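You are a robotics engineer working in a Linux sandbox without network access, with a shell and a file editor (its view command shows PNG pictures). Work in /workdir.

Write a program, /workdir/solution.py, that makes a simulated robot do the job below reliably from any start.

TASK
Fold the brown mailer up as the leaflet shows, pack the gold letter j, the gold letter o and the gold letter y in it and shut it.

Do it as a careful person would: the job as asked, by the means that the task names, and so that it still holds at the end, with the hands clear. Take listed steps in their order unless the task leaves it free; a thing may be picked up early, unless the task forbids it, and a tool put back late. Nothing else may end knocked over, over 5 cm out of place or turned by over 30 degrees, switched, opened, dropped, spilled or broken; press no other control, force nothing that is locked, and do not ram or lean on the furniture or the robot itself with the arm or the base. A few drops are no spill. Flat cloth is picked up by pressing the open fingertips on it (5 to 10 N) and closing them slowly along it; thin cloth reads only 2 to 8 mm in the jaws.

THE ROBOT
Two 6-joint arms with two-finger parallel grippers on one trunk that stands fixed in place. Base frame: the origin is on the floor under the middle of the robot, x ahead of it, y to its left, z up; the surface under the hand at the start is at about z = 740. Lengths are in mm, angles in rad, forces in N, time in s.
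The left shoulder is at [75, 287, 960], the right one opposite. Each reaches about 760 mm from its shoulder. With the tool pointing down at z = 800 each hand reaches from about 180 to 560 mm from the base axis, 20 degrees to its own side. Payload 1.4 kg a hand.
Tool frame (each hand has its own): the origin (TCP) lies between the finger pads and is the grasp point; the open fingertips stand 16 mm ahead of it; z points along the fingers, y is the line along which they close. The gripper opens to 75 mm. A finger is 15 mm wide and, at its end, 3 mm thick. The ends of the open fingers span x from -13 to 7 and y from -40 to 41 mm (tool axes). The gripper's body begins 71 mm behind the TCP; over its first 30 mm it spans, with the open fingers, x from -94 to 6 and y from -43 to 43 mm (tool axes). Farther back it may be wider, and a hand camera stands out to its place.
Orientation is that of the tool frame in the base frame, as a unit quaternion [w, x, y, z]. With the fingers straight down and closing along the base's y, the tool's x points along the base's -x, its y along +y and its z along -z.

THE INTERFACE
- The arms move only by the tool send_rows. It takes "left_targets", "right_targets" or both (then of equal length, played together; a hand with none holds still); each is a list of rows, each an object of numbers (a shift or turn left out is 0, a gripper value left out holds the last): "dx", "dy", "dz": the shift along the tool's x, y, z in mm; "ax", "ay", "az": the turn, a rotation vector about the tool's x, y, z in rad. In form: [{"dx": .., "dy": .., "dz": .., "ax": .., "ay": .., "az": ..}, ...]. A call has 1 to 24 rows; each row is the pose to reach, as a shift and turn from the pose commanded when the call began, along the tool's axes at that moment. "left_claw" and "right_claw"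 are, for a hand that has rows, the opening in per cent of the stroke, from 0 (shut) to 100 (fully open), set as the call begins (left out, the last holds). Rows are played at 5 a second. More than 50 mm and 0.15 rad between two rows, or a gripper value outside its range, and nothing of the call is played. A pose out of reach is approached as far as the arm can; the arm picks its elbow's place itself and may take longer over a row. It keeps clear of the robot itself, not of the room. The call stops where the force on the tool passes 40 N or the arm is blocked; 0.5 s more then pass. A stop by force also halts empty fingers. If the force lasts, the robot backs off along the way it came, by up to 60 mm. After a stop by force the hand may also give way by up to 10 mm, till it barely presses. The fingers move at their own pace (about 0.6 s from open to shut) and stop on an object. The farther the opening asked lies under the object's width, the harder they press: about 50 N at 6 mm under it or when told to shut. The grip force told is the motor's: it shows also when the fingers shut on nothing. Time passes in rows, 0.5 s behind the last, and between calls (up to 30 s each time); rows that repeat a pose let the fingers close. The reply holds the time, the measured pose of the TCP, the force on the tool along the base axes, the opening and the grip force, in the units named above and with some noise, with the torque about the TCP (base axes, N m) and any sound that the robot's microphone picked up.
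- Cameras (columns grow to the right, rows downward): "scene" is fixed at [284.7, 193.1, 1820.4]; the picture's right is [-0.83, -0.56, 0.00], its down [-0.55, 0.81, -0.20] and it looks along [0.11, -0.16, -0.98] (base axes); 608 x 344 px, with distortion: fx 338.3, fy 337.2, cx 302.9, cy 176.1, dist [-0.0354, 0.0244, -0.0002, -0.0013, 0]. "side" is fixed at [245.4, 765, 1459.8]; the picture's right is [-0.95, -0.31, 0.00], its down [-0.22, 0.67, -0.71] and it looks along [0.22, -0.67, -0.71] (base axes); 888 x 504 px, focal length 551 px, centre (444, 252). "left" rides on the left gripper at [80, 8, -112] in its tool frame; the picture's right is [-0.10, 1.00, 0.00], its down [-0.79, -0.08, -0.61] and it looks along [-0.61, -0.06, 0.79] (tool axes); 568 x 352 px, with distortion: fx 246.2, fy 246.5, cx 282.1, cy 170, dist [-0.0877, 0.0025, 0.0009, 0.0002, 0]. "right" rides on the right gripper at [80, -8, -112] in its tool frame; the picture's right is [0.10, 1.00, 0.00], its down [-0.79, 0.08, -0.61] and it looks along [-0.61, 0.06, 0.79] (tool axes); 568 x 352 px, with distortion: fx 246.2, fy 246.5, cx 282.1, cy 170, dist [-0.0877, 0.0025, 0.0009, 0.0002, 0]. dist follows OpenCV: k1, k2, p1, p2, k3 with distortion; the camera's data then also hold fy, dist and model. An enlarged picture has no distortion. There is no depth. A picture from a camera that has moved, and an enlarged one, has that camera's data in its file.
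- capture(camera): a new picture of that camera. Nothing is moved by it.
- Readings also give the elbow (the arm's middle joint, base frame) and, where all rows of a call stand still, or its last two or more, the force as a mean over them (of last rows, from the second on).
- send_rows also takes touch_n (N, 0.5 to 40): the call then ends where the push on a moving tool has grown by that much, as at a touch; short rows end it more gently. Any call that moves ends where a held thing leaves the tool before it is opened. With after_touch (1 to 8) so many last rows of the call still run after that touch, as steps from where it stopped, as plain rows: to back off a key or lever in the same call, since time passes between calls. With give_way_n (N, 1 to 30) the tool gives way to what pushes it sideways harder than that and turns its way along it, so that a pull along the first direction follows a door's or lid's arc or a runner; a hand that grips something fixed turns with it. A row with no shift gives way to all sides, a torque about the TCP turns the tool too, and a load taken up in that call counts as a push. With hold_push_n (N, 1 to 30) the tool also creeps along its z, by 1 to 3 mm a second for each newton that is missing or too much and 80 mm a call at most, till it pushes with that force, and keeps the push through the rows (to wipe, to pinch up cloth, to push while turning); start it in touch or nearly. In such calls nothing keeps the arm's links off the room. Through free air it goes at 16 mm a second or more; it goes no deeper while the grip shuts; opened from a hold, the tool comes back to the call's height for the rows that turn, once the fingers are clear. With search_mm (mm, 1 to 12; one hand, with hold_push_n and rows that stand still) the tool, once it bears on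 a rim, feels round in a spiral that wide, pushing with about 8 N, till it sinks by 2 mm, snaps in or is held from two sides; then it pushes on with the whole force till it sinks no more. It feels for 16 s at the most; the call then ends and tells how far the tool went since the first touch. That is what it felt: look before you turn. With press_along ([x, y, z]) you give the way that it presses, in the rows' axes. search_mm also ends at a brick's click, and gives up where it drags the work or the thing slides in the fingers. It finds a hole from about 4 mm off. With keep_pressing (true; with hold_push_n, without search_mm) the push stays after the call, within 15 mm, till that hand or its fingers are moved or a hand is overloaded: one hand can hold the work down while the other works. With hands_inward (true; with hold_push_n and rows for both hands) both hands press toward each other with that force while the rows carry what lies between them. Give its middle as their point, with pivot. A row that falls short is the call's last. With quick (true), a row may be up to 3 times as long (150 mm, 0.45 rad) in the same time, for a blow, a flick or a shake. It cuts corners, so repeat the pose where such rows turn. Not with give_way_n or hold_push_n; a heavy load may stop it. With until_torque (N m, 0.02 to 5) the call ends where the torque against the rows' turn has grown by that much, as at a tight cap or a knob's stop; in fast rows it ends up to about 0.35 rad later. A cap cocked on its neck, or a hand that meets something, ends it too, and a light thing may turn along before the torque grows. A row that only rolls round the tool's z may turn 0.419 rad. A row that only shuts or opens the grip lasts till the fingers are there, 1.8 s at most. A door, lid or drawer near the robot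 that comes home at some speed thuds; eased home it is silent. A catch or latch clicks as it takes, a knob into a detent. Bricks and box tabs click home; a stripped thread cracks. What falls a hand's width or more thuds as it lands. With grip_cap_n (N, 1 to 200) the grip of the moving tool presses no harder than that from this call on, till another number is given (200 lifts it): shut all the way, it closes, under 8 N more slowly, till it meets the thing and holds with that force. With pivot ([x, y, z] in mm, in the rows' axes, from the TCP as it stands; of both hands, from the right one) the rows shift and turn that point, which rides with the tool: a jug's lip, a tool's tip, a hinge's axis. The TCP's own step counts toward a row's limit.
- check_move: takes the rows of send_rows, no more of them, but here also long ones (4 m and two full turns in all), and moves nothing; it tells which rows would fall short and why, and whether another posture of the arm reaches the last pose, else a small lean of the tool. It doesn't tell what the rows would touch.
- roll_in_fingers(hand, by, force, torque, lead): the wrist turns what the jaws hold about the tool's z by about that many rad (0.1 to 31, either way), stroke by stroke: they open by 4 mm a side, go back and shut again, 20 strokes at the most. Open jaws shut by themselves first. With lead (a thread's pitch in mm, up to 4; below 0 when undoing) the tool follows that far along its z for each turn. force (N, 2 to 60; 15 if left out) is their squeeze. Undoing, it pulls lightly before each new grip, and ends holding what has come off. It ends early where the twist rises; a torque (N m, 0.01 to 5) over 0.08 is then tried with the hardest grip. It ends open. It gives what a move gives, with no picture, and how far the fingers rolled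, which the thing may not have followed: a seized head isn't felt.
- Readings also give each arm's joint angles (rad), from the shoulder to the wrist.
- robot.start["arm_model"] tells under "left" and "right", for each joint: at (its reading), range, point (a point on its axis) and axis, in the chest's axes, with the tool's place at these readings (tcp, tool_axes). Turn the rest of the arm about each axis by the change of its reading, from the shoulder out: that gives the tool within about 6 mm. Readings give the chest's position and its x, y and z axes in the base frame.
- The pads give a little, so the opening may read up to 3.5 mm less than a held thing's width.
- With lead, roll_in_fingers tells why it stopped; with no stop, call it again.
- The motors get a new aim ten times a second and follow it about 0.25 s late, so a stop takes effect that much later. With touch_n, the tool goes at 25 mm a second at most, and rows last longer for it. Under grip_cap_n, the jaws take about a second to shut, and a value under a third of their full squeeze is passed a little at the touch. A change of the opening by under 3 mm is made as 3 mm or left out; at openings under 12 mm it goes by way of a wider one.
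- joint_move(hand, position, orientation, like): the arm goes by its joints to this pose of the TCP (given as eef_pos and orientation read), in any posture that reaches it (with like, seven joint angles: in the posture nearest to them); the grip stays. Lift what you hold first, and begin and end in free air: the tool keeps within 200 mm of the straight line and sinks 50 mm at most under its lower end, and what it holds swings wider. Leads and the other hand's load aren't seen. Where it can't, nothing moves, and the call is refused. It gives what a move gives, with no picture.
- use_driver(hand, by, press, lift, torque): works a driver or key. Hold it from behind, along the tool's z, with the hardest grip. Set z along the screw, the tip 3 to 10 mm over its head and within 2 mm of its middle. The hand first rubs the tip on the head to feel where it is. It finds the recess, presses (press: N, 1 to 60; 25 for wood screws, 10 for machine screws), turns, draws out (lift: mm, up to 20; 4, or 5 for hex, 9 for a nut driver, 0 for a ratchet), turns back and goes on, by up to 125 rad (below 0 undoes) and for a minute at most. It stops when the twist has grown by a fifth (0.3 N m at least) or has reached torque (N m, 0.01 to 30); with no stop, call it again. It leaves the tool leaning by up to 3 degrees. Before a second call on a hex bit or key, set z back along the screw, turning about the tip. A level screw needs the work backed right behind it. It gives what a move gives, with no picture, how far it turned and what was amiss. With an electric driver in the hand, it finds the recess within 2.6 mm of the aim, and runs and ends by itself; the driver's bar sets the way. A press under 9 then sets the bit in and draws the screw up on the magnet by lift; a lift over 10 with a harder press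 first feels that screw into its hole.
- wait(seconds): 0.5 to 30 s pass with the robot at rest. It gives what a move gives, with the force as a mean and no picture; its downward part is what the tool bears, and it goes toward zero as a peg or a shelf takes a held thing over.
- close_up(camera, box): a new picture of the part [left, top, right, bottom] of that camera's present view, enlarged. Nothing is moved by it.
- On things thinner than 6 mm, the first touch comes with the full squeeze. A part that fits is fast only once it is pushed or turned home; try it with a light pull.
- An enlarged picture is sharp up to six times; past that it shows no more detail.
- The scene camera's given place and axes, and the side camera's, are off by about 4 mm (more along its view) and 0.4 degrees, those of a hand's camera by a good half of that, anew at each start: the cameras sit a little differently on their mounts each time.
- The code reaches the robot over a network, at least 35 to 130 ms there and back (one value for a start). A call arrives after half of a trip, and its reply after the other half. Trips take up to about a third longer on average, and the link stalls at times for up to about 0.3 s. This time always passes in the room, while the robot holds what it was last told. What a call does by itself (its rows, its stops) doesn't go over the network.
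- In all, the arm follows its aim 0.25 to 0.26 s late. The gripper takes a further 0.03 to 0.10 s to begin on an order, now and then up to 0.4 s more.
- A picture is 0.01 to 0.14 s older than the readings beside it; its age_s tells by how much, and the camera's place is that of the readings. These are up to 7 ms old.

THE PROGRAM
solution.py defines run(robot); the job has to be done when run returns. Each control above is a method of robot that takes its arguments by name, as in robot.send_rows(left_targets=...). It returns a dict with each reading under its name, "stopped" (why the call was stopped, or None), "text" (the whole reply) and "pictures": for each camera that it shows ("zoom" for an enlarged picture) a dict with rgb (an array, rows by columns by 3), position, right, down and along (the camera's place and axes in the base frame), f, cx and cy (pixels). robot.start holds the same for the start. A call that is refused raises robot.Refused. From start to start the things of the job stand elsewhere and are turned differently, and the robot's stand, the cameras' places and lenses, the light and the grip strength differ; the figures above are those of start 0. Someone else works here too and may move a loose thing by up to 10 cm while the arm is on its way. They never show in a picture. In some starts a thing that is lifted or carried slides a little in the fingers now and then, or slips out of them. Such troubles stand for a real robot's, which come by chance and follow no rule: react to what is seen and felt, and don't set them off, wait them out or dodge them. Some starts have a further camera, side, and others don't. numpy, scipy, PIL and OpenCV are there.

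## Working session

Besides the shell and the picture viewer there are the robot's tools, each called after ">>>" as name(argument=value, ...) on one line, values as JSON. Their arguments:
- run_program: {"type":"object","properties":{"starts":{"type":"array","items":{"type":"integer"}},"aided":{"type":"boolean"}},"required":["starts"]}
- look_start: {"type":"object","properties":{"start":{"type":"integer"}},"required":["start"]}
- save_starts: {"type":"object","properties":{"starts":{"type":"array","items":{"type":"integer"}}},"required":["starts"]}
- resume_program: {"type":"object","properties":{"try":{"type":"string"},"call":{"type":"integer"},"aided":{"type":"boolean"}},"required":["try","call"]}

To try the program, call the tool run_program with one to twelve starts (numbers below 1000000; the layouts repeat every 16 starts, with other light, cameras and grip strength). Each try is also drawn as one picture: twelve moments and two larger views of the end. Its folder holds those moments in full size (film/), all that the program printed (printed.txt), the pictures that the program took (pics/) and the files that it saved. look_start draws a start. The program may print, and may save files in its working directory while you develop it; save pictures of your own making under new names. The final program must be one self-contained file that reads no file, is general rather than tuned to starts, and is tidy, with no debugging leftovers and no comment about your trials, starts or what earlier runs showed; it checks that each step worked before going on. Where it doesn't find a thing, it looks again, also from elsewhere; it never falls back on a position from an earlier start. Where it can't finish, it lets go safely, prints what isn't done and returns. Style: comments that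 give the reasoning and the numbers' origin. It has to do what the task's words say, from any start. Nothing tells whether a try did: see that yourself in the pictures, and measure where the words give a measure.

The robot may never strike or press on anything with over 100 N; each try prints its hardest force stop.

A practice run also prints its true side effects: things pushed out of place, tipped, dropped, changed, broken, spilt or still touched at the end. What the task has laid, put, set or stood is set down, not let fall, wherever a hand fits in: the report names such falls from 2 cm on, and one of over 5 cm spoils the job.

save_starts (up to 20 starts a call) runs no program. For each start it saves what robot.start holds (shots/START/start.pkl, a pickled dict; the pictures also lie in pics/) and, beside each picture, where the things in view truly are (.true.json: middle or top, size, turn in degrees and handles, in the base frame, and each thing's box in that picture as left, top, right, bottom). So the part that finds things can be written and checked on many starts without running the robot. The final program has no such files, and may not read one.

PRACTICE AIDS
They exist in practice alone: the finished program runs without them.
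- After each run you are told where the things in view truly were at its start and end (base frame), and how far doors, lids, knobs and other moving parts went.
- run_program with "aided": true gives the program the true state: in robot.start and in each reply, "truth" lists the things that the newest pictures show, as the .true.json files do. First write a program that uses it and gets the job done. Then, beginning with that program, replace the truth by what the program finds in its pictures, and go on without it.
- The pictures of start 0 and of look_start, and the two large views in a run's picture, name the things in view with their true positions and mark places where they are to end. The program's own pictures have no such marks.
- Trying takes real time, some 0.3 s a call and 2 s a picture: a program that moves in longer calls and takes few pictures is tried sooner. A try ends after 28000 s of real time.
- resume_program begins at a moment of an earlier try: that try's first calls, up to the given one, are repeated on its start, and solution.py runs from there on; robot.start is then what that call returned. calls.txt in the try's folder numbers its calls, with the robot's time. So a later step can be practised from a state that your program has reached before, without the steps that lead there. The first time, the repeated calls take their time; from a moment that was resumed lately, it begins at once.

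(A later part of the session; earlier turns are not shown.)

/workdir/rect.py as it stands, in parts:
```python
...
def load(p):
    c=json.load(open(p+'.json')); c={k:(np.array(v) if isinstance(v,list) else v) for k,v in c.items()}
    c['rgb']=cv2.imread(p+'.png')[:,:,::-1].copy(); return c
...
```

View /workdir/pics/m.png

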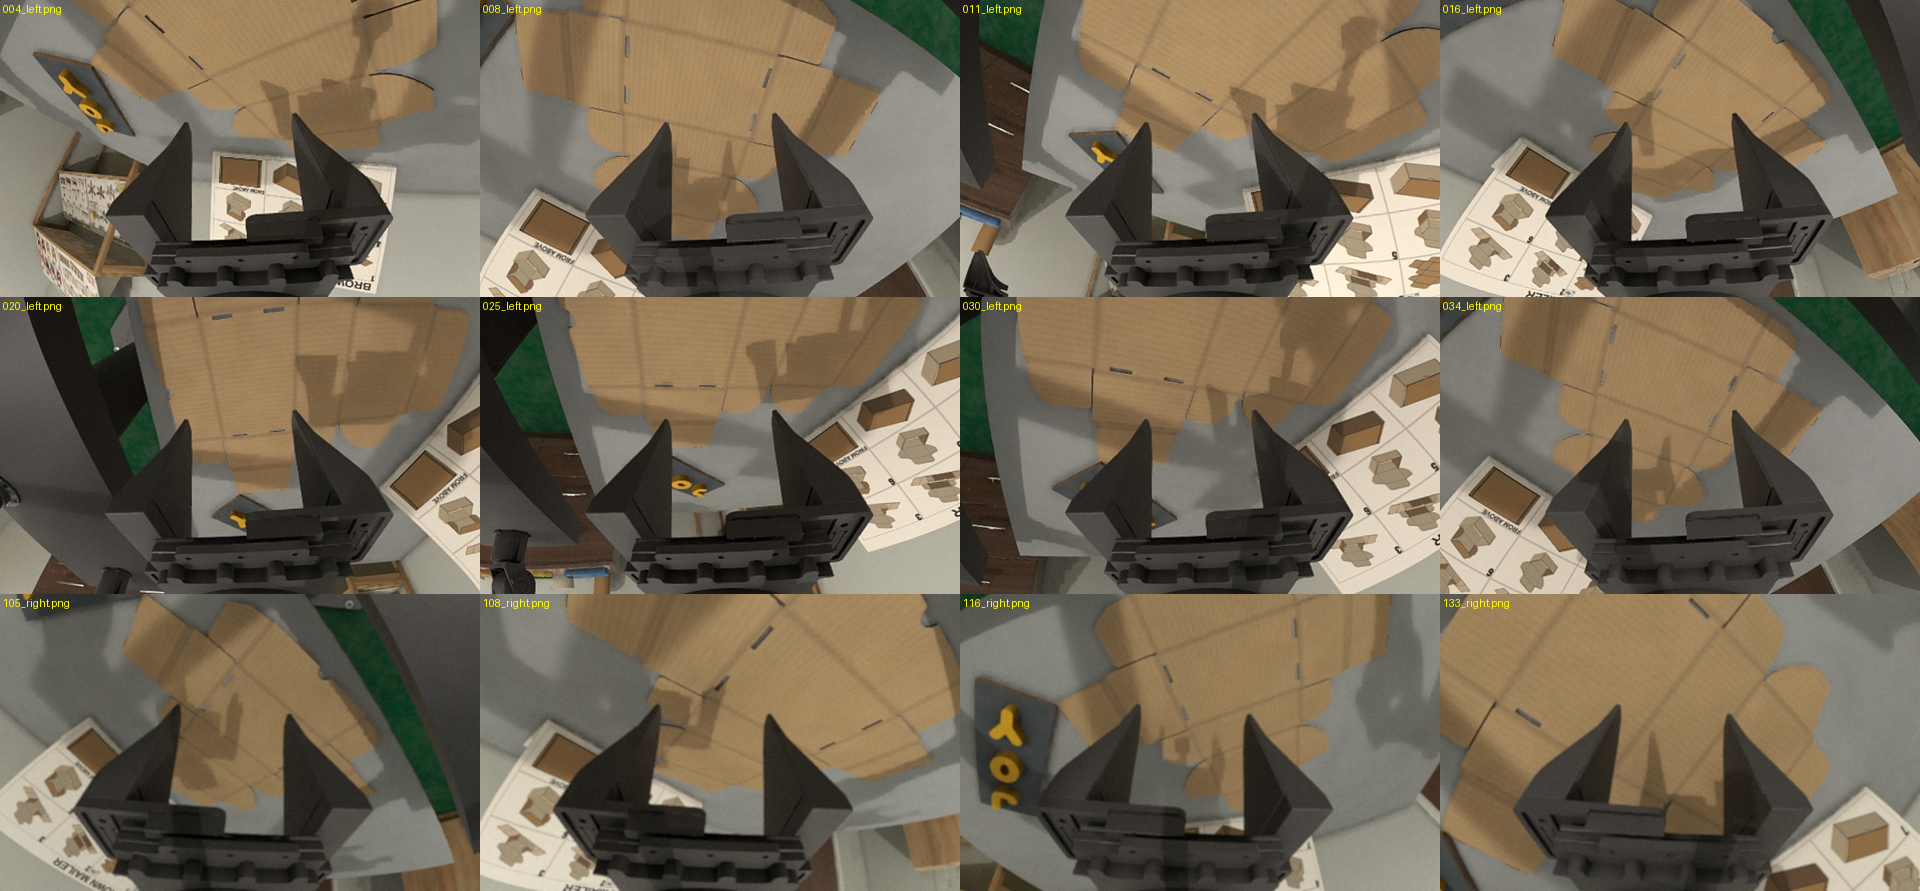

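```bash
cd /workdir/dev; cat > base.py <<'E'
import numpy as np, cv2
from scipy.spatial.transform import Rotation
from scipy.optimize import least_squares
from scipy.ndimage import map_coordinates

def rot(v): return Rotation.from_rotvec(np.asarray(v,float)).as_matrix()
def rotvec(R): return Rotation.from_matrix(R).as_rotvec()
def pose(p=(0,0,0),R=None):
    T=np.eye(4); T[:3,3]=p
    if R is not None: T[:3,:3]=R
    return T
def inv(T): return pose(-T[:3,:3].T@T[:3,3],T[:3,:3].T)
def apply(T,P): return np.asarray(P,float)@T[:3,:3].T+T[:3,3]
def twist(x): return pose(x[:3],rot(x[3:]))
def untwist(T): return np.r_[T[:3,3],rotvec(T[:3,:3])]
def qmat(q): return Rotation.from_quat([q[1],q[2],q[3],q[0]]).as_matrix()
def quat(R):
    q=Rotation.from_matrix(R).as_quat(); return [float(q[3]),float(q[0]),float(q[1]),float(q[2])]
def campose(c):
    R=np.array([c['right'],c['down'],c['along']],float).T
    u,_,vt=np.linalg.svd(R)
    return pose(c['position'],u@vt)
def pixels(c,Pc):
    z=np.maximum(Pc[...,2],1e-3); x=Pc[...,0]/z; y=Pc[...,1]/z
    if c.get('dist') is not None:
        k1,k2,p1,p2,k3=c['dist']; r2=np.minimum(x*x+y*y,2.8); k=1+k1*r2+k2*r2*r2+k3*r2**3
        x,y=x*k+2*p1*x*y+p2*(r2+2*x*x), y*k+p1*(r2+2*y*y)+2*p2*x*y
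    return np.stack([c['cx']+c['f']*x,c['cy']+c.get('fy',c['f'])*y],-1)

HALF=[(-126,0),(-127.3,5),(-131,8.7),(-136,10),(-136,95),(-134,95),(-132,127.7),(-118,152.3),(-68.3,152.3),(-64.3,148.3),(-62.5,148.3),
 (-62.5,174.5),(-58.5,174.5),(-55.7,252.5),(-44,252.5),(-42.5,255.7),(-22,255.7),(-20.5,252.5),(20.5,252.5),(22,255.7),(42.5,255.7),(44,252.5),(55.7,252.5),(58.5,174.5),(62.5,174.5),
 (62.5,148.3),(64.3,148.3),(68.3,152.3),(118,152.3),(132,127.7),(134,95),(136,95),(136,88),(139,88),(142,103),(150,118),(160,129.5),(170,139),(189,152),(225.7,152),(248.7,88),(256,87.5),(256,82),
 (304.7,82),(312.4,80.5),(318.8,76.1),(323.2,69.7),(324.7,62),(324.7,0)]
OUTLINE=np.array(HALF+[(u,-v) for u,v in HALF[-2:0:-1]],float)
def samples(step=6.):
    P=[];N=[];I=[]
    for i,(a,b) in enumerate(zip(OUTLINE,np.roll(OUTLINE,-1,0))):
        L=np.linalg.norm(b-a)
        if L<14: continue
        t=(b-a)/L
        for s in np.linspace(4,L-4,max(int((L-8)/step)+1,2)):
            P.append([*(a+t*s),3]); N.append([-t[1],t[0],0]); I.append(i)
    return np.array(P),np.array(N),np.array(I)
SP,SN,SI=samples()
def find_edges(c,Tcb,P,N,reach):
    rgb=c['rgb'].astype(np.float32); br=rgb[...,0]-rgb[...,2]
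    H,W=br.shape
    Pc=apply(Tcb,P); p=pixels(c,Pc)
    t=pixels(c,apply(Tcb,P+np.cross(N,[0,0,1.])*.5))-p
    q=pixels(c,apply(Tcb,P+N*.5))-p
    n=np.stack([t[:,1],-t[:,0]],1); n/=np.linalg.norm(n,axis=1,keepdims=True)+1e-9
    n*=np.sign((n*q).sum(1))[:,None]
    s=np.arange(-reach-4,reach+4.01,.5)
    xy=p[:,None]+n[:,None]*s[None,:,None]
    ok=(Pc[:,2]>30)&(p[:,0]>5)&(p[:,0]<W-6)&(p[:,1]>5)&(p[:,1]<H-6)
    tt=np.stack([-n[:,1],n[:,0]],1)[:,None]
    smp=lambda im:np.mean([map_coordinates(im,[(xy+k*tt)[...,1],(xy+k*tt)[...,0]],order=1,mode='nearest') for k in(-1,0,1)],0)
    b=smp(br); g=smp(rgb.mean(2)); ch=b/(g+8)
    score=(ch[:,2:-14]+ch[:,4:-12])/2-(ch[:,12:-4]+ch[:,14:-2])/2
    i=np.argmax(score-0.0005*np.abs(s[8:-8]),1); k=np.arange(len(P))
    ok&=score[k,i]>0.2
    win=b[k[:,None],i[:,None]+np.arange(17)]; gw=g[k[:,None],i[:,None]+np.arange(17)]
    ok&=gw[:,-1]>0.55*gw[:,0]
    d=np.maximum(win[:,:-1]-win[:,1:],0)**2
    off=s[i]+(d*(np.arange(16)+.5)).sum(1)/(d.sum(1)+1e-9)*.5
    return ok,p+n*off[:,None],n
def fit_cam(c,Tcb,reaches=(25,15,8,4,3),P=SP,N=SN):
    for reach in reaches:
        ok,e,n=find_edges(c,Tcb,P,N,reach)
        f=lambda x:((pixels(c,apply(twist(x)@Tcb,P[ok]))-e[ok])*n[ok]).sum(1)
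        r=least_squares(lambda x:np.r_[f(x),x[:3]*.02,x[3:]*3],np.zeros(6),loss='cauchy',f_scale=max(reach/8,.4),x_scale=[1,1,1,.004,.004,.004])
        Tcb=twist(r.x)@Tcb
    res=r.fun[:-6]
    return Tcb,ok,res,r.jac
def fk(m,q):
    T=np.eye(4)
    for i in range(7):
        if i==2: continue
        R=rot(np.array(m['axis'][i])/np.linalg.norm(m['axis'][i])*(q[i]-m['at'][i])); p=np.array(m['point'][i])
        T=T@pose(p-R@p,R)
    return pose([0,0,960])@T@pose(m['tcp'],np.array(m['tool_axes']).T)
E
cat > cal1.py <<'E'
import pickle,sys
from base import *
np.set_printoptions(precision=2,suppress=True,linewidth=200)
for run in ('004_start15','004_start6'):
    d=pickle.load(open(f'../runs/{run}/cal.pkl','rb'))
    T=d['truth']; c0=np.array(T['brown mailer']['centre'])
    # yaw from ears
    a=np.array(T['brown mailer left outer wall']['centre'])+T['brown mailer left front ear']['centre']-np.array(T['brown mailer right outer wall']['centre'])-T['brown mailer right front ear']['centre']
    yaw=np.arctan2(a[1],a[0])-np.pi/2
    B=pose([c0[0],c0[1],740],rot([0,0,yaw])); print(run,np.degrees(yaw))
    out=[];ims=[]
    for e in d['log']:
        c=e['pic'];h=e['hand'];r=e['r']
        Tc=campose(c); Tr=pose(r[h+'_eef_pos'],qmat(r[h+'_orientation']))
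        Tcb,ok,res,J=fit_cam(c,inv(Tc)@B)
        Tt=B@inv(Tcb)@inv(Tc)@Tr
        cmd=pose(*e['cmd']); F=fk(d['model'][h],r[h+'_joint angles'])
        dd=lambda A,Bb:np.r_[A[:3,3]-Bb[:3,3],np.degrees(rotvec(A[:3,:3]@Bb[:3,:3].T))]
        print(h[0],ok.sum(),'%.2f'%np.median(abs(res)),'true-read',dd(Tt,Tr),'read-cmd',dd(Tr,cmd).round(1),'fk-read %.1f'%np.linalg.norm(dd(F,Tr)[:3]))
        e['true']=Tt; e['J']=J; e['Tcb']=Tcb; e['B']=B; e['n']=ok.sum(); e['med']=np.median(abs(res))
    pickle.dump(d,open(f'{run}.pkl','wb'))
E
python3 cal1.py
```

```text
004_start15 8.349745558931048
l 151 0.13 true-read [-4.69 -2.7   6.98 -2.29 -3.2   0.56] read-cmd [ 2.6 -0.4  1.  -0.1 -0.3  0.4] fk-read 0.6
l 166 0.14 true-read [-1.21 -5.27  0.72 -1.93 -3.85  1.29] read-cmd [-2.6 -0.2  1.3  0.   0.1 -0.3] fk-read 0.3
l 125 0.13 true-read [-4.7  -4.31  3.22 -2.63 -2.86  1.07] read-cmd [ 0.2  0.6 -0.9  0.2  0.1  0.1] fk-read 0.3
l 177 0.14 true-read [ -4.09 -11.13   1.32  -2.71  -2.36   1.39] read-cmd [ 0.   0.4  0.3 -0.1  0.2 -0.2] fk-read 0.8
l 144 0.13 true-read [-5.78 -7.23 -0.08 -2.83 -2.7   1.19] read-cmd [ 0.  -0.7 -0.9  0.3  0.1  0.1] fk-read 0.7
l 134 0.15 true-read [-6.57 -6.37  4.26 -2.77 -2.67  0.78] read-cmd [-0.  -0.7 -1.1  0.3  0.1 -0.2] fk-read 0.7
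l 126 0.11 true-read [-6.25 -5.92  1.09 -3.1  -2.16  1.03] read-cmd [-0.1  0.7  1.4 -0.3  0.1 -0.1] fk-read 0.2
l 163 0.12 true-read [-1.47 -6.21  0.91 -2.   -3.75  1.19] read-cmd [ 1.5 -0.  -1.3  0.2 -0.1 -0. ] fk-read 0.2
l 156 0.15 true-read [-4.71 -8.94  1.72 -2.93 -2.95  0.96] read-cmd [ 1.3 -1.2 -0.2 -0.2  0.1 -0.2] fk-read 0.5
l 113 0.17 true-read [-2.41 -4.78 -2.81 -2.02 -3.6   1.48] read-cmd [-0.2 -0.3  1.8 -0.1 -0.5  0.1] fk-read 0.5
l 131 0.14 true-read [-3.6  -3.32  1.33 -2.45 -3.04  1.32] read-cmd [ 0.6 -0.8 -1.6 -0.1  0.3  0. ] fk-read 0.5
l 150 0.13 true-read [-2.03 -7.3  -0.93 -2.64 -3.48  1.41] read-cmd [ 0.7 -0.1  1.  -0.4 -0.2  0. ] fk-read 0.7
l 144 0.14 true-read [-1.76 -2.93  5.03 -1.48 -3.46  1.11] read-cmd [ 0.5  0.7 -1.4  0.2  0.  -0. ] fk-read 0.2
l 169 0.14 true-read [-7.15 -9.36  1.73 -3.15 -2.51  1.03] read-cmd [ 0.2 -0.1  0.6 -0.3  0.1  0.2] fk-read 0.5
l 116 0.13 true-read [-2.62 -2.4   3.84 -1.99 -3.25  1.28] read-cmd [-0.3  0.7  1.6  0.2 -0.1  0.4] fk-read 0.3
l 150 0.13 true-read [-3.49 -2.53  4.76 -2.35 -3.23  1.01] read-cmd [ 1.3 -0.2 -1.4 -0.4  0.3  0.2] fk-read 0.5
r 166 0.16 true-read [  0.79 -10.57  -6.47  -3.07   3.14  -3.31] read-cmd [-1.7  2.1  3.2  0.6 -0.3  0.2] fk-read 0.5
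r 162 0.15 true-read [ 11.37 -17.07 -12.48  -2.67   2.3   -2.92] read-cmd [-0.4 -0.4 -2.  -0.4  0.2  0.1] fk-read 0.5
r 138 0.12 true-read [ 9.61 -8.39 -3.62 -2.11  4.52 -3.4 ] read-cmd [-0.6 -1.9 -2.1 -0.3 -0.2 -0.2] fk-read 0.4
r 121 0.14 true-read [  1.53 -18.49 -11.56  -3.27   2.21  -3.1 ] read-cmd [-2.9  1.4  0.8  0.1  0.3  0.4] fk-read 0.6
r 181 0.12 true-read [  3.7  -13.26  -7.65  -2.95   2.11  -3.3 ] read-cmd [-1.   1.5  1.9  0.5 -0.1  0.5] fk-read 0.4
r 138 0.14 true-read [  1.23 -13.33 -10.51  -1.94   3.61  -3.04] read-cmd [ 1.4 -0.2 -2.1 -0.   0.  -0.3] fk-read 0.4
r 162 0.14 true-read [  6.05 -10.33  -6.31  -2.78   3.88  -3.22] read-cmd [-0.9  0.  -0.8 -0.   0.   0.2] fk-read 0.4
r 98 0.15 true-read [  9.3  -12.93  -8.89  -2.74   5.02  -2.91] read-cmd [-0.1 -0.4 -3.8 -0.4  0.  -0.1] fk-read 0.4
r 159 0.18 true-read [  0.17 -12.8   -5.68  -3.2    3.88  -3.34] read-cmd [-1.3 -0.4 -3.7 -0.4  0.4 -0.1] fk-read 0.3
r 157 0.13 true-read [ -3.32 -14.1   -3.49  -3.14   4.49  -3.07] read-cmd [ 0.6 -0.  -2.7 -0.5  0.1 -0.1] fk-read 0.1
r 152 0.14 true-read [ -0.73 -14.32  -7.22  -3.04   2.93  -3.17] read-cmd [-1.2  1.4 -1.5 -0.1  0.2  0.3] fk-read 0.6
004_start6 -12.612871882029587
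l 140 0.16 true-read [ 2.4   5.87 -8.75  1.58  4.35  0.57] read-cmd [ 1.4 -0.3 -0.   0.4  0.2  0.2] fk-read 0.4
l 168 0.12 true-read [ 4.78  7.01 -1.89  1.39  3.6   0.82] read-cmd [-2.  -0.7  0.8 -0.3 -0.1 -0.1] fk-read 0.2
l 148 0.16 true-read [ 4.2  10.22 -6.2   2.59  4.02  0.88] read-cmd [ 1.1  0.7 -0.8  0.4  0.1  0.2] fk-read 0.3
l 133 0.13 true-read [ 9.38 11.9  -1.68  3.4   2.38  1.16] read-cmd [ 3.3 -4.5 -3.9 -2.1 -1.1 -0. ] fk-read 0.2
l 168 0.10 true-read [ 8.02 17.3  -7.49  3.51  2.36  0.72] read-cmd [-0.2  0.2 -1.5  0.4  0.1 -0.3] fk-read 0.5
l 155 0.14 true-read [ 3.11  8.19 -4.16  2.74  3.35  0.82] read-cmd [ 0.  -0.2 -0.6  0.2  0.  -0.1] fk-read 0.4
l 150 0.11 true-read [ 2.47  8.69 -8.57  2.76  3.78  0.57] read-cmd [ 0.9  0.3 -0.8  0.6 -0.1 -0.4] fk-read 0.3
l 122 0.13 true-read [ 9.2  11.57 -0.66  3.01  2.72  1.3 ] read-cmd [ 6.  -5.7 -6.6 -2.2 -1.7  0. ] fk-read 0.5
l 128 0.12 true-read [ 6.38 13.69 -6.47  3.18  3.35  0.92] read-cmd [ 1.4  1.1  0.6  0.4 -0.1 -0.1] fk-read 0.4
l 149 0.11 true-read [ 4.5   8.28 -3.06  1.76  3.47  0.81] read-cmd [ 1.2 -0.3 -1.7 -0.1  0.2 -0.3] fk-read 0.2
l 144 0.14 true-read [ 7.57 16.34 -4.95  2.67  3.05  0.94] read-cmd [ 0.9 -0.4 -0.1  0.   0.4 -0. ] fk-read 0.6
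l 122 0.13 true-read [6.58 6.72 0.29 2.13 3.6  0.88] read-cmd [ 0.   0.3  0.7  0.  -0.6 -0. ] fk-read 0.3
l 140 0.14 true-read [ 1.62  6.03 -3.67  1.92  3.98  1.08] read-cmd [-0.6  0.4 -1.9  0.   0.6  0.4] fk-read 0.2
l 153 0.14 true-read [ 6.84 13.79 -2.41  2.31  3.02  1.08] read-cmd [-0.2 -0.2  1.  -0.2  0.1 -0.1] fk-read 0.4
l 129 0.10 true-read [ 3.43  5.57 -6.27  1.34  3.95  0.77] read-cmd [ 0.7  0.2 -0.8  0.2  0.1 -0.3] fk-read 0.1
l 123 0.14 true-read [5.8  3.28 1.05 1.1  3.94 0.88] read-cmd [10.3 -4.5 -8.  -1.  -3.3  0.3] fk-read 0.5
r 159 0.12 true-read [ 1.14 -2.89 -4.22 -0.29  0.1   3.01] read-cmd [-0.7 -0.1  1.2  0.2 -0.1 -0. ] fk-read 0.6
r 137 0.11 true-read [ 3.69 -4.33 -6.4  -0.69  1.45  2.36] read-cmd [-0.3 -1.5  1.9  0.5  0.4  0.2] fk-read 0.9
r 158 0.12 true-read [ 1.21 -1.53 -5.52 -0.15  0.81  2.64] read-cmd [ 0.8  0.8 -0.6 -0.3 -0.1 -0.2] fk-read 0.8
r 141 0.19 true-read [ 0.99 -5.45 -8.48 -1.99  1.13  2.38] read-cmd [-0.   1.2  3.8  0.5 -0.   0.2] fk-read 0.9
r 114 0.14 true-read [ 2.8  -2.29 -7.46  0.14  0.63  2.61] read-cmd [ 0.2 -0.3  0.4 -0.1 -0.2 -0.2] fk-read 0.7
r 151 0.11 true-read [ 1.45 -2.84 -0.32  1.49 -0.17  2.15] read-cmd [-0.6 -0.6 -2.6 -0.2  0.3  0.1] fk-read 0.5
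r 108 0.10 true-read [ 1.4  -1.46 -5.62 -0.08  1.61  2.04] read-cmd [-1.7  2.   1.9  0.4  0.  -0.2] fk-read 0.5
r 96 0.11 true-read [ 2.57 -2.61 -7.62 -1.4   1.65  2.79] read-cmd [-1.5 -0.2 -2.5 -0.3  0.5  0. ] fk-read 0.8
r 150 0.14 true-read [ 0.91 -1.57 -6.72 -0.86  1.35  2.43] read-cmd [-0.3  1.   2.3  0.4  0.1  0.4] fk-read 0.2
r 159 0.13 true-read [ 2.12 -3.34 -4.62 -0.88  0.64  2.9 ] read-cmd [ 1.8  0.3 -2.1 -0.1  0.1 -0.1] fk-read 0.2
r 118 0.14 true-read [ 0.95 -2.06 -3.94  0.09  0.75  2.37] read-cmd [-0.3  0.1  1.9  0.  -0.2  0.6] fk-read 0.6
r 152 0.13 true-read [-0.34 -3.2  -3.49  0.1   0.25  2.76] read-cmd [-0.7 -0.5 -2.4 -0.4  0.1  0.1] fk-read 0.7
r 174 0.13 true-read [ 2.13 -1.1  -1.9   1.17  0.29  2.06] read-cmd [-0.6 -1.3 -0.1  0.2 -0.6 -0.2] fk-read 0.8
r 139 0.10 true-read [-0.06 -0.27 -7.22 -0.86  0.78  2.84] read-cmd [-3.4  1.8 -0.4  0.2  0.5  0.4] fk-read 0.2
r 120 0.11 true-read [ 4.64 -4.76 -4.07  1.11 -0.07  1.9 ] read-cmd [ 3.  -2.1 -2.5 -0.1 -0.  -0.2] fk-read 0.4
r 56 0.09 true-read [-0.12 -6.32 -3.44  0.64 -0.36  2.57] read-cmd [-0.9 -0.4 -4.3 -0.3 -0.1  0.2] fk-read 0.6
```

```bash
cd /workdir/dev; cat > cal2.py <<'E'
import pickle,sys
from base import *
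np.set_printoptions(precision=2,suppress=True,linewidth=200)
IDX=[0,1,3,4,5,6]
def frames(m,q):
    T=pose([0,0,960]); ax=[];pt=[]
    for i in IDX:
        a=np.array(m['axis'][i])/np.linalg.norm(m['axis'][i]); p=np.array(m['point'][i])
        ax.append(T[:3,:3]@a); pt.append(apply(T,p))
        R=rot(a*(q[i]-m['at'][i])); T=T@pose(p-R@p,R)
    return np.array(ax),np.array(pt),T@pose(m['tcp'],np.array(m['tool_axes']).T)
def grav(m,q):
    ax,pt,T=frames(m,q)
    coms=[(1,(pt[1]+pt[2])/2,1.24),(2,(pt[2]+pt[3])/2,.85),(3,(pt[3]+pt[4])/2,.46),(4,pt[5],.35),(5,apply(T,[-40,0,-95]),.55)]
    tau=np.zeros(6)
    for k,c,ms in coms:
        for j in range(k+1): tau[j]+=ax[j]@np.cross((c-pt[j])/1000,[0,0,-9.81*ms])
    return tau
def jac(m,q):
    ax,pt,T=frames(m,q)
    return np.array([np.r_[np.cross(a,T[:3,3]-p),a] for a,p in zip(ax,pt)]).T
if __name__=='__main__':
  for run in ('004_start15','004_start6'):
    d=pickle.load(open(f'{run}.pkl','rb'))
    for h in('left','right'):
        m=d['model'][h]; L=[e for e in d['log'] if e['hand']==h]
        for e in L:
            q=np.array(e['r'][h+'_joint angles']); e['q']=q; e['tau']=grav(m,q); e['Tc']=campose(e['pic']); e['Jq']=jac(m,q)
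            e['Tr']=pose(e['r'][h+'_eef_pos'],qmat(e['r'][h+'_orientation']))
        def res(x,mode,raw=False):
            out=[]
            for e in L:
                dq=x[:6].copy()
                if mode>=1: dq[1:5]+=x[15:19]*e['tau'][1:5]
                if mode>=2: dq[1:5]+=x[19:23]*np.tanh(e['tau'][1:5]/.1)
                q2=e['q'].copy(); q2[IDX]+=dq
                T=fk(m,q2)@inv(fk(m,e['q']))@e['Tc']@twist(x[6:12])
                B=e['B']@twist(np.r_[x[12:14],0,0,0,x[14]])
                err=untwist(inv(T)@B@inv(e['Tcb']))
                if raw:
                    Tt=B@inv(e['Tcb'])@inv(twist(x[6:12]))@inv(e['Tc'])@e['Tr']; Tm=fk(m,q2)@inv(fk(m,e['q']))@e['Tr']
                    out.append(np.r_[Tt[:3,3]-Tm[:3,3],np.degrees(rotvec(Tt[:3,:3]@Tm[:3,:3].T)),np.degrees(np.linalg.lstsq(e['Jq']*np.r_[1,1,1,200,200,200][:,None],np.r_[Tt[:3,3]-Tm[:3,3],200*rotvec(Tt[:3,:3]@Tm[:3,:3].T)],rcond=None)[0]),e['tau'][1:]])
                else: out.append(err*[1,1,1,200,200,200])
            if raw: return np.array(out)
            return np.r_[np.concatenate(out),x[6:9]/3,x[9:12]/.006,x[12:14]/.5,x[14]/.002,x[15:]/.1]
        for mode in (0,1,2):
            r=least_squares(res,np.zeros(23),args=(mode,),x_scale='jac')
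            o=res(r.x,mode,True)
            print(run,h,mode,'rms',o[:,:6].std(0),'dq',np.degrees(r.x[:6]),'mount',r.x[6:9],np.degrees(r.x[9:12]),'B',r.x[12:14],'flex',np.degrees(r.x[15:]))
        if h=='left':print(o.round(1))
E
python3 cal2.py
```

```text
004_start15 left 0 rms [1.55 1.66 1.76 0.25 0.21 0.11] dq [ 0.49 -2.41  4.   -5.37 -0.63  1.33] mount [-0.22  1.7  -4.65] [-0.21 -0.11 -0.08] B [ 2.65 -0.84] flex [0. 0. 0. 0. 0. 0. 0. 0.]
004_start15 left 1 rms [1.51 1.74 0.85 0.28 0.24 0.11] dq [ 0.45 -4.09  5.05 -5.19 -0.67  1.3 ] mount [-0.33  0.83 -3.79] [-0.23 -0.09 -0.05] B [ 2.37 -0.63] flex [ 0.2  -0.25  0.5   0.14  0.    0.    0.    0.  ]
004_start15 left 2 rms [1.49 1.75 0.84 0.28 0.23 0.11] dq [ 0.45 -4.09  4.95 -5.19 -0.67  1.3 ] mount [-0.33  0.84 -3.79] [-0.23 -0.09 -0.06] B [ 2.37 -0.62] flex [ 0.2  -0.23  0.12 -0.76  0.   -0.    0.12  0.14]
[[ 1.9  0.9  0.7  0.1 -0.  -0.2 -0.2  0.3 -0.6  0.5 -0.  -0.4  6.4  4.5  0.6  0.1 -0. ]
 [ 0.   1.1  1.  -0.3 -0.1  0.  -0.3 -0.3  0.2 -0.1 -0.2 -0.3  7.5  4.1 -0.1  0.1  0. ]
 [ 0.1 -0.2 -0.2  0.1 -0.2  0.1  0.1 -0.1  0.1 -0.2  0.2  0.1  7.4  4.5  0.3  0.1 -0. ]
 [-1.8 -2.  -1.8  0.5  0.2  0.3  0.5  0.5 -0.4  0.4  0.2  0.7  7.8  4.5  0.1 -0.1  0. ]
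 [-2.2 -2.6  0.2  0.2  0.2  0.   0.6  0.1 -0.2  0.3 -0.   0.6  6.8  4.3 -0.  -0.  -0. ]
 [-1.4 -2.5  0.4  0.4  0.1 -0.   0.6  0.2 -0.4  0.4  0.4  0.5  6.5  4.7  0.4  0.   0. ]
 [-1.4  0.2 -0.9  0.2  0.1  0.1  0.1  0.   0.2  0.   0.1  0.2  8.8  4.6  0.2 -0.1  0. ]
 [-1.   0.6  0.8 -0.2 -0.1 -0.  -0.1 -0.4  0.4 -0.2 -0.1 -0.2  7.4  4.3 -0.1  0.1  0. ]
 [ 0.3 -1.6 -0.4  0.3  0.3 -0.   0.2  0.6 -0.7  0.6  0.   0.2  6.3  4.1  0.2 -0.1  0. ]
 [-3.3  2.2 -0.9 -0.5 -0.6  0.2 -0.2 -2.1  3.8 -2.4 -0.2 -0.1  9.9  4.  -0.4  0.1 -0. ]
 [-1.7  1.3  0.  -0.3 -0.2  0.2 -0.2 -0.7  1.1 -0.6 -0.2 -0.   8.6  4.3  0.   0.  -0. ]
 [-1.1  1.7 -1.1 -0.2 -0.2  0.2 -0.2 -0.7  1.3 -0.9 -0.1  0.   8.8  4.1 -0.1 -0.1  0. ]
 [ 1.7  1.1  1.6 -0.  -0.1 -0.  -0.3  0.2 -0.6  0.5 -0.  -0.3  6.4  4.2  0.1  0.2 -0. ]
 [-1.  -2.7 -0.4  0.5  0.2  0.1  0.5  0.7 -0.9  0.8  0.3  0.6  6.6  4.3  0.3 -0.1  0. ]
 [ 1.2  2.3  0.1 -0.1 -0.3  0.2 -0.4 -0.2  0.3 -0.4  0.  -0.2  8.3  4.2  0.2  0.2 -0. ]
 [ 1.5  2.2  0.4 -0.1 -0.1  0.1 -0.4 -0.  -0.1  0.  -0.1 -0.3  7.5  4.4  0.3  0.1 -0. ]]
004_start15 right 0 rms [0.88 1.41 1.42 0.2  0.16 0.1 ] dq [-1.87  1.66 -1.43  4.13 -0.56  2.11] mount [ 4.43 -0.37  2.41] [-0.02  0.06 -0.12] B [-1.29  0.11] flex [0. 0. 0. 0. 0. 0. 0. 0.]
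004_start15 right 1 rms [0.74 1.18 1.35 0.27 0.09 0.1 ] dq [-1.88  2.01 -9.89  4.09 -0.5   2.12] mount [ 4.6  -0.62  2.63] [ 0.02  0.11 -0.08] B [-1.21  0.21] flex [-0.03  1.8   0.49 -0.37  0.    0.    0.    0.  ]
004_start15 right 2 rms [0.7  1.2  1.33 0.26 0.08 0.1 ] dq [-1.88  1.97 -9.    3.57 -0.5   2.12] mount [ 4.54 -0.61  2.63] [ 0.01  0.09 -0.09] B [-1.22  0.2 ] flex [-0.03  1.61  0.29 -1.54 -0.    0.    0.6   0.22]
004_start6 left 0 rms [2.23 2.31 2.01 0.14 0.27 0.2 ] dq [-1.55  2.2  -2.51  4.7   0.29 -0.16] mount [ 0.17 -0.89  6.01] [-0.09 -0.24 -0.18] B [-4.14  0.07] flex [0. 0. 0. 0. 0. 0. 0. 0.]
004_start6 left 1 rms [1.39 2.14 1.2  0.29 0.25 0.22] dq [-1.48  3.11 -9.5   4.8   0.27 -0.19] mount [ 0.84 -0.81  6.35] [-0.08 -0.15 -0.14] B [-3.2  -0.07] flex [-0.1   1.58 -0.28 -1.32  0.    0.    0.    0.  ]
004_start6 left 2 rms [1.41 2.02 1.2  0.31 0.22 0.22] dq [-1.48  3.09 -9.7   4.79  0.25 -0.18] mount [ 0.91 -0.83  6.29] [-0.05 -0.12 -0.12] B [-3.17 -0.08] flex [-0.09  1.63 -1.18  1.58 -0.    0.    0.33 -0.47]
[[-2.7 -0.8  0.3 -0.1  0.2 -0.3  0.2 -0.3  0.3  0.2 -0.2 -0.   4.9  4.4  0.6  0.1 -0. ]
 [-0.1 -1.5 -0.2  0.1 -0.  -0.1  0.3  0.1 -0.1 -0.   0.   0.2  6.   4.  -0.1  0.1  0. ]
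 [ 0.5  2.6  0.7  0.1  0.1 -0.  -0.4 -0.2  0.   0.3 -0.1 -0.5  6.   4.4  0.3  0.1 -0. ]
 [ 1.9  1.1 -0.3  0.  -0.   0.3 -0.4  0.1 -0.2  0.   0.  -0.1  8.5  4.1 -0.3 -0.1  0. ]
 [ 1.3  0.6 -0.6 -0.3 -0.2 -0.1 -0.2 -0.3  0.5 -0.7  0.  -0.4  6.8  4.4  0.  -0.1  0. ]
 [ 0.9  0.4 -1.5 -0.4 -0.3 -0.1 -0.2 -0.2  0.5 -0.7 -0.1 -0.3  5.4  4.3 -0.  -0.  -0. ]
 [ 0.3 -0.3  0.6 -0.5 -0.2 -0.4 -0.1 -0.4  0.3 -0.4 -0.4 -0.4  5.1  4.6  0.4 -0.   0. ]
 [ 2.6 -0.2 -0.3  0.2  0.   0.4 -0.3  1.  -1.6  0.9  0.1  0.2  9.8  3.9 -0.4 -0.2  0. ]
 [ 0.9  1.4  0.8 -0.5  0.2 -0.  -0.4 -0.4  0.3 -0.2 -0.5 -0.4  7.7  4.4  0.2 -0.1  0. ]
 [ 1.1 -1.6 -0.4  0.1 -0.3 -0.2  0.3  0.1 -0.2 -0.2  0.2  0.2  5.9  4.2 -0.1  0.1  0. ]
 [-0.7  3.8 -3.  -0.4  0.2  0.1 -0.7 -0.5  1.3 -1.2 -0.5 -0.7  5.1  4.   0.1 -0.1  0. ]
 [ 1.1 -1.2  1.5  0.7  0.3 -0.1  0.3  0.8 -1.5  1.3  0.4  0.3  8.5  3.8 -0.3  0.1 -0. ]
 [ 1.2 -1.2  1.  -0.1 -0.1  0.2  0.1  0.2 -0.5  0.2 -0.   0.2  7.1  4.2  0.   0.  -0. ]
 [ 0.1  0.8  0.2 -0.   0.2  0.2 -0.2  0.  -0.   0.2 -0.1  0.   7.6  4.  -0.2 -0.   0. ]
 [-0.5 -2.1 -1.2 -0.  -0.3 -0.2  0.5 -0.   0.3 -0.6  0.1  0.3  4.9  4.2  0.1  0.2 -0. ]
 [ 3.8 -5.2  2.1  0.4  0.4 -0.1  0.7  1.6 -3.2  1.9  0.1  0.6  9.4  3.9 -0.4  0.1 -0. ]]
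004_start6 right 0 rms [1.24 0.97 1.3  0.2  0.17 0.2 ] dq [-0.69  0.66  0.5  -0.56 -1.23 -3.24] mount [ 1.24  0.77 -1.13] [-0.18 -0.04 -0.09] B [ 0.06 -0.14] flex [0. 0. 0. 0. 0. 0. 0. 0.]
004_start6 right 1 rms [1.12 1.   1.13 0.16 0.2  0.2 ] dq [-0.66  0.07 -5.75 -0.5  -1.24 -3.22] mount [ 1.14  0.8  -0.62] [-0.24 -0.05 -0.09] B [ 0.09 -0.12] flex [ 0.06  1.37  0.13 -0.86  0.    0.    0.    0.  ]
004_start6 right 2 rms [1.19 0.96 1.12 0.15 0.18 0.2 ] dq [-0.66  0.06 -5.14 -0.6  -1.23 -3.23] mount [ 1.1   0.8  -0.63] [-0.24 -0.07 -0.1 ] B [ 0.09 -0.15] flex [ 0.06  1.24 -0.24 -2.84  0.   -0.    0.22  0.37]
```

```bash
cd /workdir/dev; cat > cal3.py <<'E'
import pickle,sys
from cal2 import *
# linear model in world twist at the TCP; features in groups
def feats(m,e,prevq):
    q=e['q']; ax,pt,T=frames(m,q); J=jac(m,q); R=T[:3,:3]; p=T[:3,3]; G={}
    G['off']=J*np.radians(3)
    c=e['Tc'][:3,3]
    G['mount']=np.array([np.r_[R[:,i]*3,0,0,0] for i in range(3)]+[np.r_[np.cross(R[:,i],p-c),R[:,i]]*.005 for i in range(3)]).T
    E=np.eye(3); b=e['B'][:3,3]
    G['B']=np.array([np.r_[E[i]*.5,0,0,0] for i in range(2)]+[np.r_[np.cross(E[2],p-b),E[2]]*.002]).T
    G['flex']=J*e['tau']*np.radians(.5)
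    G['scale']=J*(q[IDX]-[0,.8,1.2,1,1.57,0])*.02
    G['sin']=np.c_[J*np.sin(q[IDX]),J*np.cos(q[IDX])]*.01
    G['sin2']=np.c_[J*np.sin(2*q[IDX]),J*np.cos(2*q[IDX])]*.01
    G['play']=J*np.sign(q-prevq)[IDX]*.005
    G['gplay']=J*np.tanh(e['tau']/.05)*.005
    G['base']=np.array([np.r_[E[i]*5,0,0,0] for i in range(3)]+[np.r_[np.cross(E[i],p-pt[0]),E[i]]*.01 for i in range(2)]).T
    G['len']=np.array([np.r_[(pt[i+1]-pt[i])/np.linalg.norm(pt[i+1]-pt[i])*2,0,0,0] for i in(1,2)]+[np.r_[ax[1]*2,0,0,0]]).T
    G['toolrot']=np.array([np.r_[0,0,0,R[:,i]]*.05 for i in range(3)]).T
    G['tooltr']=np.array([np.r_[R[:,i],0,0,0]*5 for i in range(3)]).T
    return G
data=[]
for run in ('004_start15','004_start6'):
    d=pickle.load(open(f'{run}.pkl','rb'))
    for h in('left','right'):
        m=d['model'][h]; L=[e for e in d['log'] if e['hand']==h]; prev=np.array(m['at']) if h=='left' else np.array([-0.874, 0.065, 0.0, 1.681, 1.393, 1.58, -0.876]); rows=[]
        for e in L:
            q=np.array(e['r'][h+'_joint angles']); e['q']=q; e['tau']=grav(m,q); e['Tc']=campose(e['pic'])
            Tr=pose(e['r'][h+'_eef_pos'],qmat(e['r'][h+'_orientation'])); Tt=e['true']
            y=np.r_[Tt[:3,3]-Tr[:3,3],rotvec(Tt[:3,:3]@Tr[:3,:3].T)]
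            # information of the picture, in this twist
            Tcam=e['B']@inv(e['Tcb']); Rc=Tcam[:3,:3]; dd=Tcam[:3,3]-Tt[:3,3]
            S=np.array([[0,-dd[2],dd[1]],[dd[2],0,-dd[0]],[-dd[1],dd[0],0]])
            A=np.block([[Rc.T,-Rc.T@S],[np.zeros((3,3)),Rc.T]])
            H=(e['J']@A).T@(e['J']@A)/.5**2
            C=np.linalg.inv(H)+np.diag([.3,.3,.3,.001,.001,.001])**2
            rows.append((feats(m,e,prev),y,np.linalg.cholesky(np.linalg.inv(C)).T)); prev=q
        data.append((run+h,rows))
def fit(groups,show=False):
    out=[]
    for name,rows in data:
        A=[np.hstack([G[g] for g in groups]) for G,y,W in rows]
        Aw=np.vstack([W@a for a,(G,y,W) in zip(A,rows)]); yw=np.concatenate([W@y for G,y,W in rows])
        n=Aw.shape[1]; H=Aw.T@Aw+np.eye(n); x=np.linalg.solve(H,Aw.T@yw)
        r=np.array([y-a@x for a,(G,y,W) in zip(A,rows)])
        ev=((Aw@x-yw)**2).sum()+x@x+np.linalg.slogdet(H)[1]
        out.append('%5.0f(%.2f)'%(ev,np.sqrt((r[:,:3]**2).sum(1).mean())))
        if show:
            k=0
            for g in groups:
                w=rows[0][0][g].shape[1]; print('   ',name,g,x[k:k+w]); k+=w
    print(' '.join(out),groups)
b=['off','mount','B']
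fit(b)
for g in ['flex','scale','sin','sin2','play','gplay','base','len','toolrot','tooltr']: fit(b+[g])
b+=['flex','play']
for g in ['scale','sin','sin2','gplay','base','len','toolrot','tooltr']: fit(b+[g])
fit(b+['scale','sin','sin2','gplay','base','len','toolrot','tooltr'])
E
python3 cal3.py
```

```text
  918(1.89)   500(2.07)  1583(1.96)   849(2.05) ['off', 'mount', 'B']
  697(1.90)   434(1.87)  1067(1.86)   726(1.87) ['off', 'mount', 'B', 'flex']
  654(1.77)   482(2.00)  1078(2.06)   810(2.09) ['off', 'mount', 'B', 'scale']
  640(1.74)   440(1.96)  1043(1.99)   748(2.12) ['off', 'mount', 'B', 'sin']
  647(1.71)   432(1.97)  1020(1.96)   753(2.14) ['off', 'mount', 'B', 'sin2']
  832(1.85)   485(1.99)  1037(1.68)   820(2.06) ['off', 'mount', 'B', 'play']
  884(1.89)   499(2.06)  1191(1.85)   741(2.02) ['off', 'mount', 'B', 'gplay']
  310(0.87)   250(0.87)   468(1.18)   382(1.24) ['off', 'mount', 'B', 'base']
  544(1.71)   496(1.97)  1294(2.01)   833(2.02) ['off', 'mount', 'B', 'len']
  927(1.89)   510(2.07)  1593(1.96)   856(2.05) ['off', 'mount', 'B', 'toolrot']
  920(1.89)   502(2.07)  1586(1.96)   852(2.06) ['off', 'mount', 'B', 'tooltr']
  581(1.71)   424(1.65)   829(1.65)   658(1.79) ['off', 'mount', 'B', 'flex', 'play', 'scale']
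  570(1.63)   407(1.66)   808(1.62)   627(1.80) ['off', 'mount', 'B', 'flex', 'play', 'sin']
  580(1.60)   411(1.68)   800(1.61)   627(1.79) ['off', 'mount', 'B', 'flex', 'play', 'sin2']
  677(1.86)   431(1.74)   816(1.68)   665(1.79) ['off', 'mount', 'B', 'flex', 'play', 'gplay']
  242(0.63)   235(0.76)   239(0.54)   334(1.13) ['off', 'mount', 'B', 'flex', 'play', 'base']
  502(1.63)   432(1.72)   769(1.64)   673(1.78) ['off', 'mount', 'B', 'flex', 'play', 'len']
  711(1.87)   442(1.75)   877(1.67)   674(1.78) ['off', 'mount', 'B', 'flex', 'play', 'toolrot']
  706(1.87)   433(1.75)   869(1.67)   671(1.78) ['off', 'mount', 'B', 'flex', 'play', 'tooltr']
  288(0.59)   262(0.67)   283(0.39)   384(1.08) ['off', 'mount', 'B', 'flex', 'play', 'scale', 'sin', 'sin2', 'gplay', 'base', 'len', 'toolrot', 'tooltr']
```

```bash
cd /workdir/dev; sed -i '/^b=\[/,$d' cal3.py; cat >> cal3.py <<'E'
b=['off','mount','B','flex','play','base']
fit(b,True)
for g in ['scale','sin','sin2','gplay','len','toolrot','tooltr']: fit(b+[g])
fit(['off','mount','B','play','base']);fit(['off','mount','B','flex','base'])
E
python3 cal3.py
```

```text
    004_start15left off [-0.18  0.09 -0.09 -1.2  -0.46  0.22]
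    004_start15left mount [ 0.53 -0.14 -0.89  0.41 -0.98  0.03]
    004_start15left B [-0.3   0.03  0.19]
    004_start15left flex [ 0.    0.06  0.14  0.99  1.17 -0.06]
    004_start15left play [-0.34 -0.06 -0.12 -0.14 -0.07 -0.08]
    004_start15left base [-3.04  0.34 -0.18  0.36 -1.59]
    004_start15right off [-0.17  0.12 -1.14  1.05 -0.39  1.04]
    004_start15right mount [-0.57  1.34  0.58 -0.24  0.06 -0.18]
    004_start15right B [ 0.26 -0.12  0.56]
    004_start15right flex [ 0.    0.11  1.55  0.78  0.68 -0.21]
    004_start15right play [ 0.09 -0.12 -0.01 -0.04  0.04 -0.16]
    004_start15right base [ 2.55 -1.17  0.24 -0.97 -1.25]
    004_start6left off [-0.04 -0.14  0.23  1.31 -0.18  0.26]
    004_start6left mount [-1.01  0.12  0.89  0.63 -0.06 -0.06]
    004_start6left B [ 0.38  0.02 -0.29]
    004_start6left flex [ 0.    0.16 -0.04  1.44  1.3  -0.  ]
    004_start6left play [-0.48 -0.29 -0.13 -0.14 -0.06 -0.03]
    004_start6left base [ 3.82  0.16 -0.7   0.5  -1.21]
    004_start6right off [-0.18  0.06 -0.19 -0.03 -0.79 -0.95]
    004_start6right mount [-0.46  0.06  0.12  0.05 -0.81 -0.06]
    004_start6right B [ 0.04 -0.02  0.08]
    004_start6right flex [ 0.    0.16  0.33  1.48  1.06 -0.06]
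    004_start6right play [ 0.08 -0.1   0.08 -0.01 -0.2   0.05]
    004_start6right base [ 0.4  -0.16 -0.39 -0.37 -2.37]
  242(0.63)   235(0.76)   239(0.54)   334(1.13) ['off', 'mount', 'B', 'flex', 'play', 'base']
  260(0.62)   244(0.74)   248(0.46)   355(1.11) ['off', 'mount', 'B', 'flex', 'play', 'base', 'scale']
  258(0.61)   235(0.72)   246(0.45)   349(1.10) ['off', 'mount', 'B', 'flex', 'play', 'base', 'sin']
  271(0.60)   246(0.70)   259(0.46)   363(1.09) ['off', 'mount', 'B', 'flex', 'play', 'base', 'sin2']
  229(0.61)   234(0.75)   227(0.45)   329(1.12) ['off', 'mount', 'B', 'flex', 'play', 'base', 'gplay']
  244(0.59)   239(0.75)   231(0.44)   340(1.13) ['off', 'mount', 'B', 'flex', 'play', 'base', 'len']
  251(0.63)   245(0.76)   249(0.54)   343(1.13) ['off', 'mount', 'B', 'flex', 'play', 'base', 'toolrot']
  245(0.63)   237(0.76)   242(0.54)   337(1.13) ['off', 'mount', 'B', 'flex', 'play', 'base', 'tooltr']
  259(0.68)   262(0.91)   281(0.74)   383(1.24) ['off', 'mount', 'B', 'play', 'base']
  264(0.81)   217(0.76)   328(0.81)   330(1.14) ['off', 'mount', 'B', 'flex', 'base']
```

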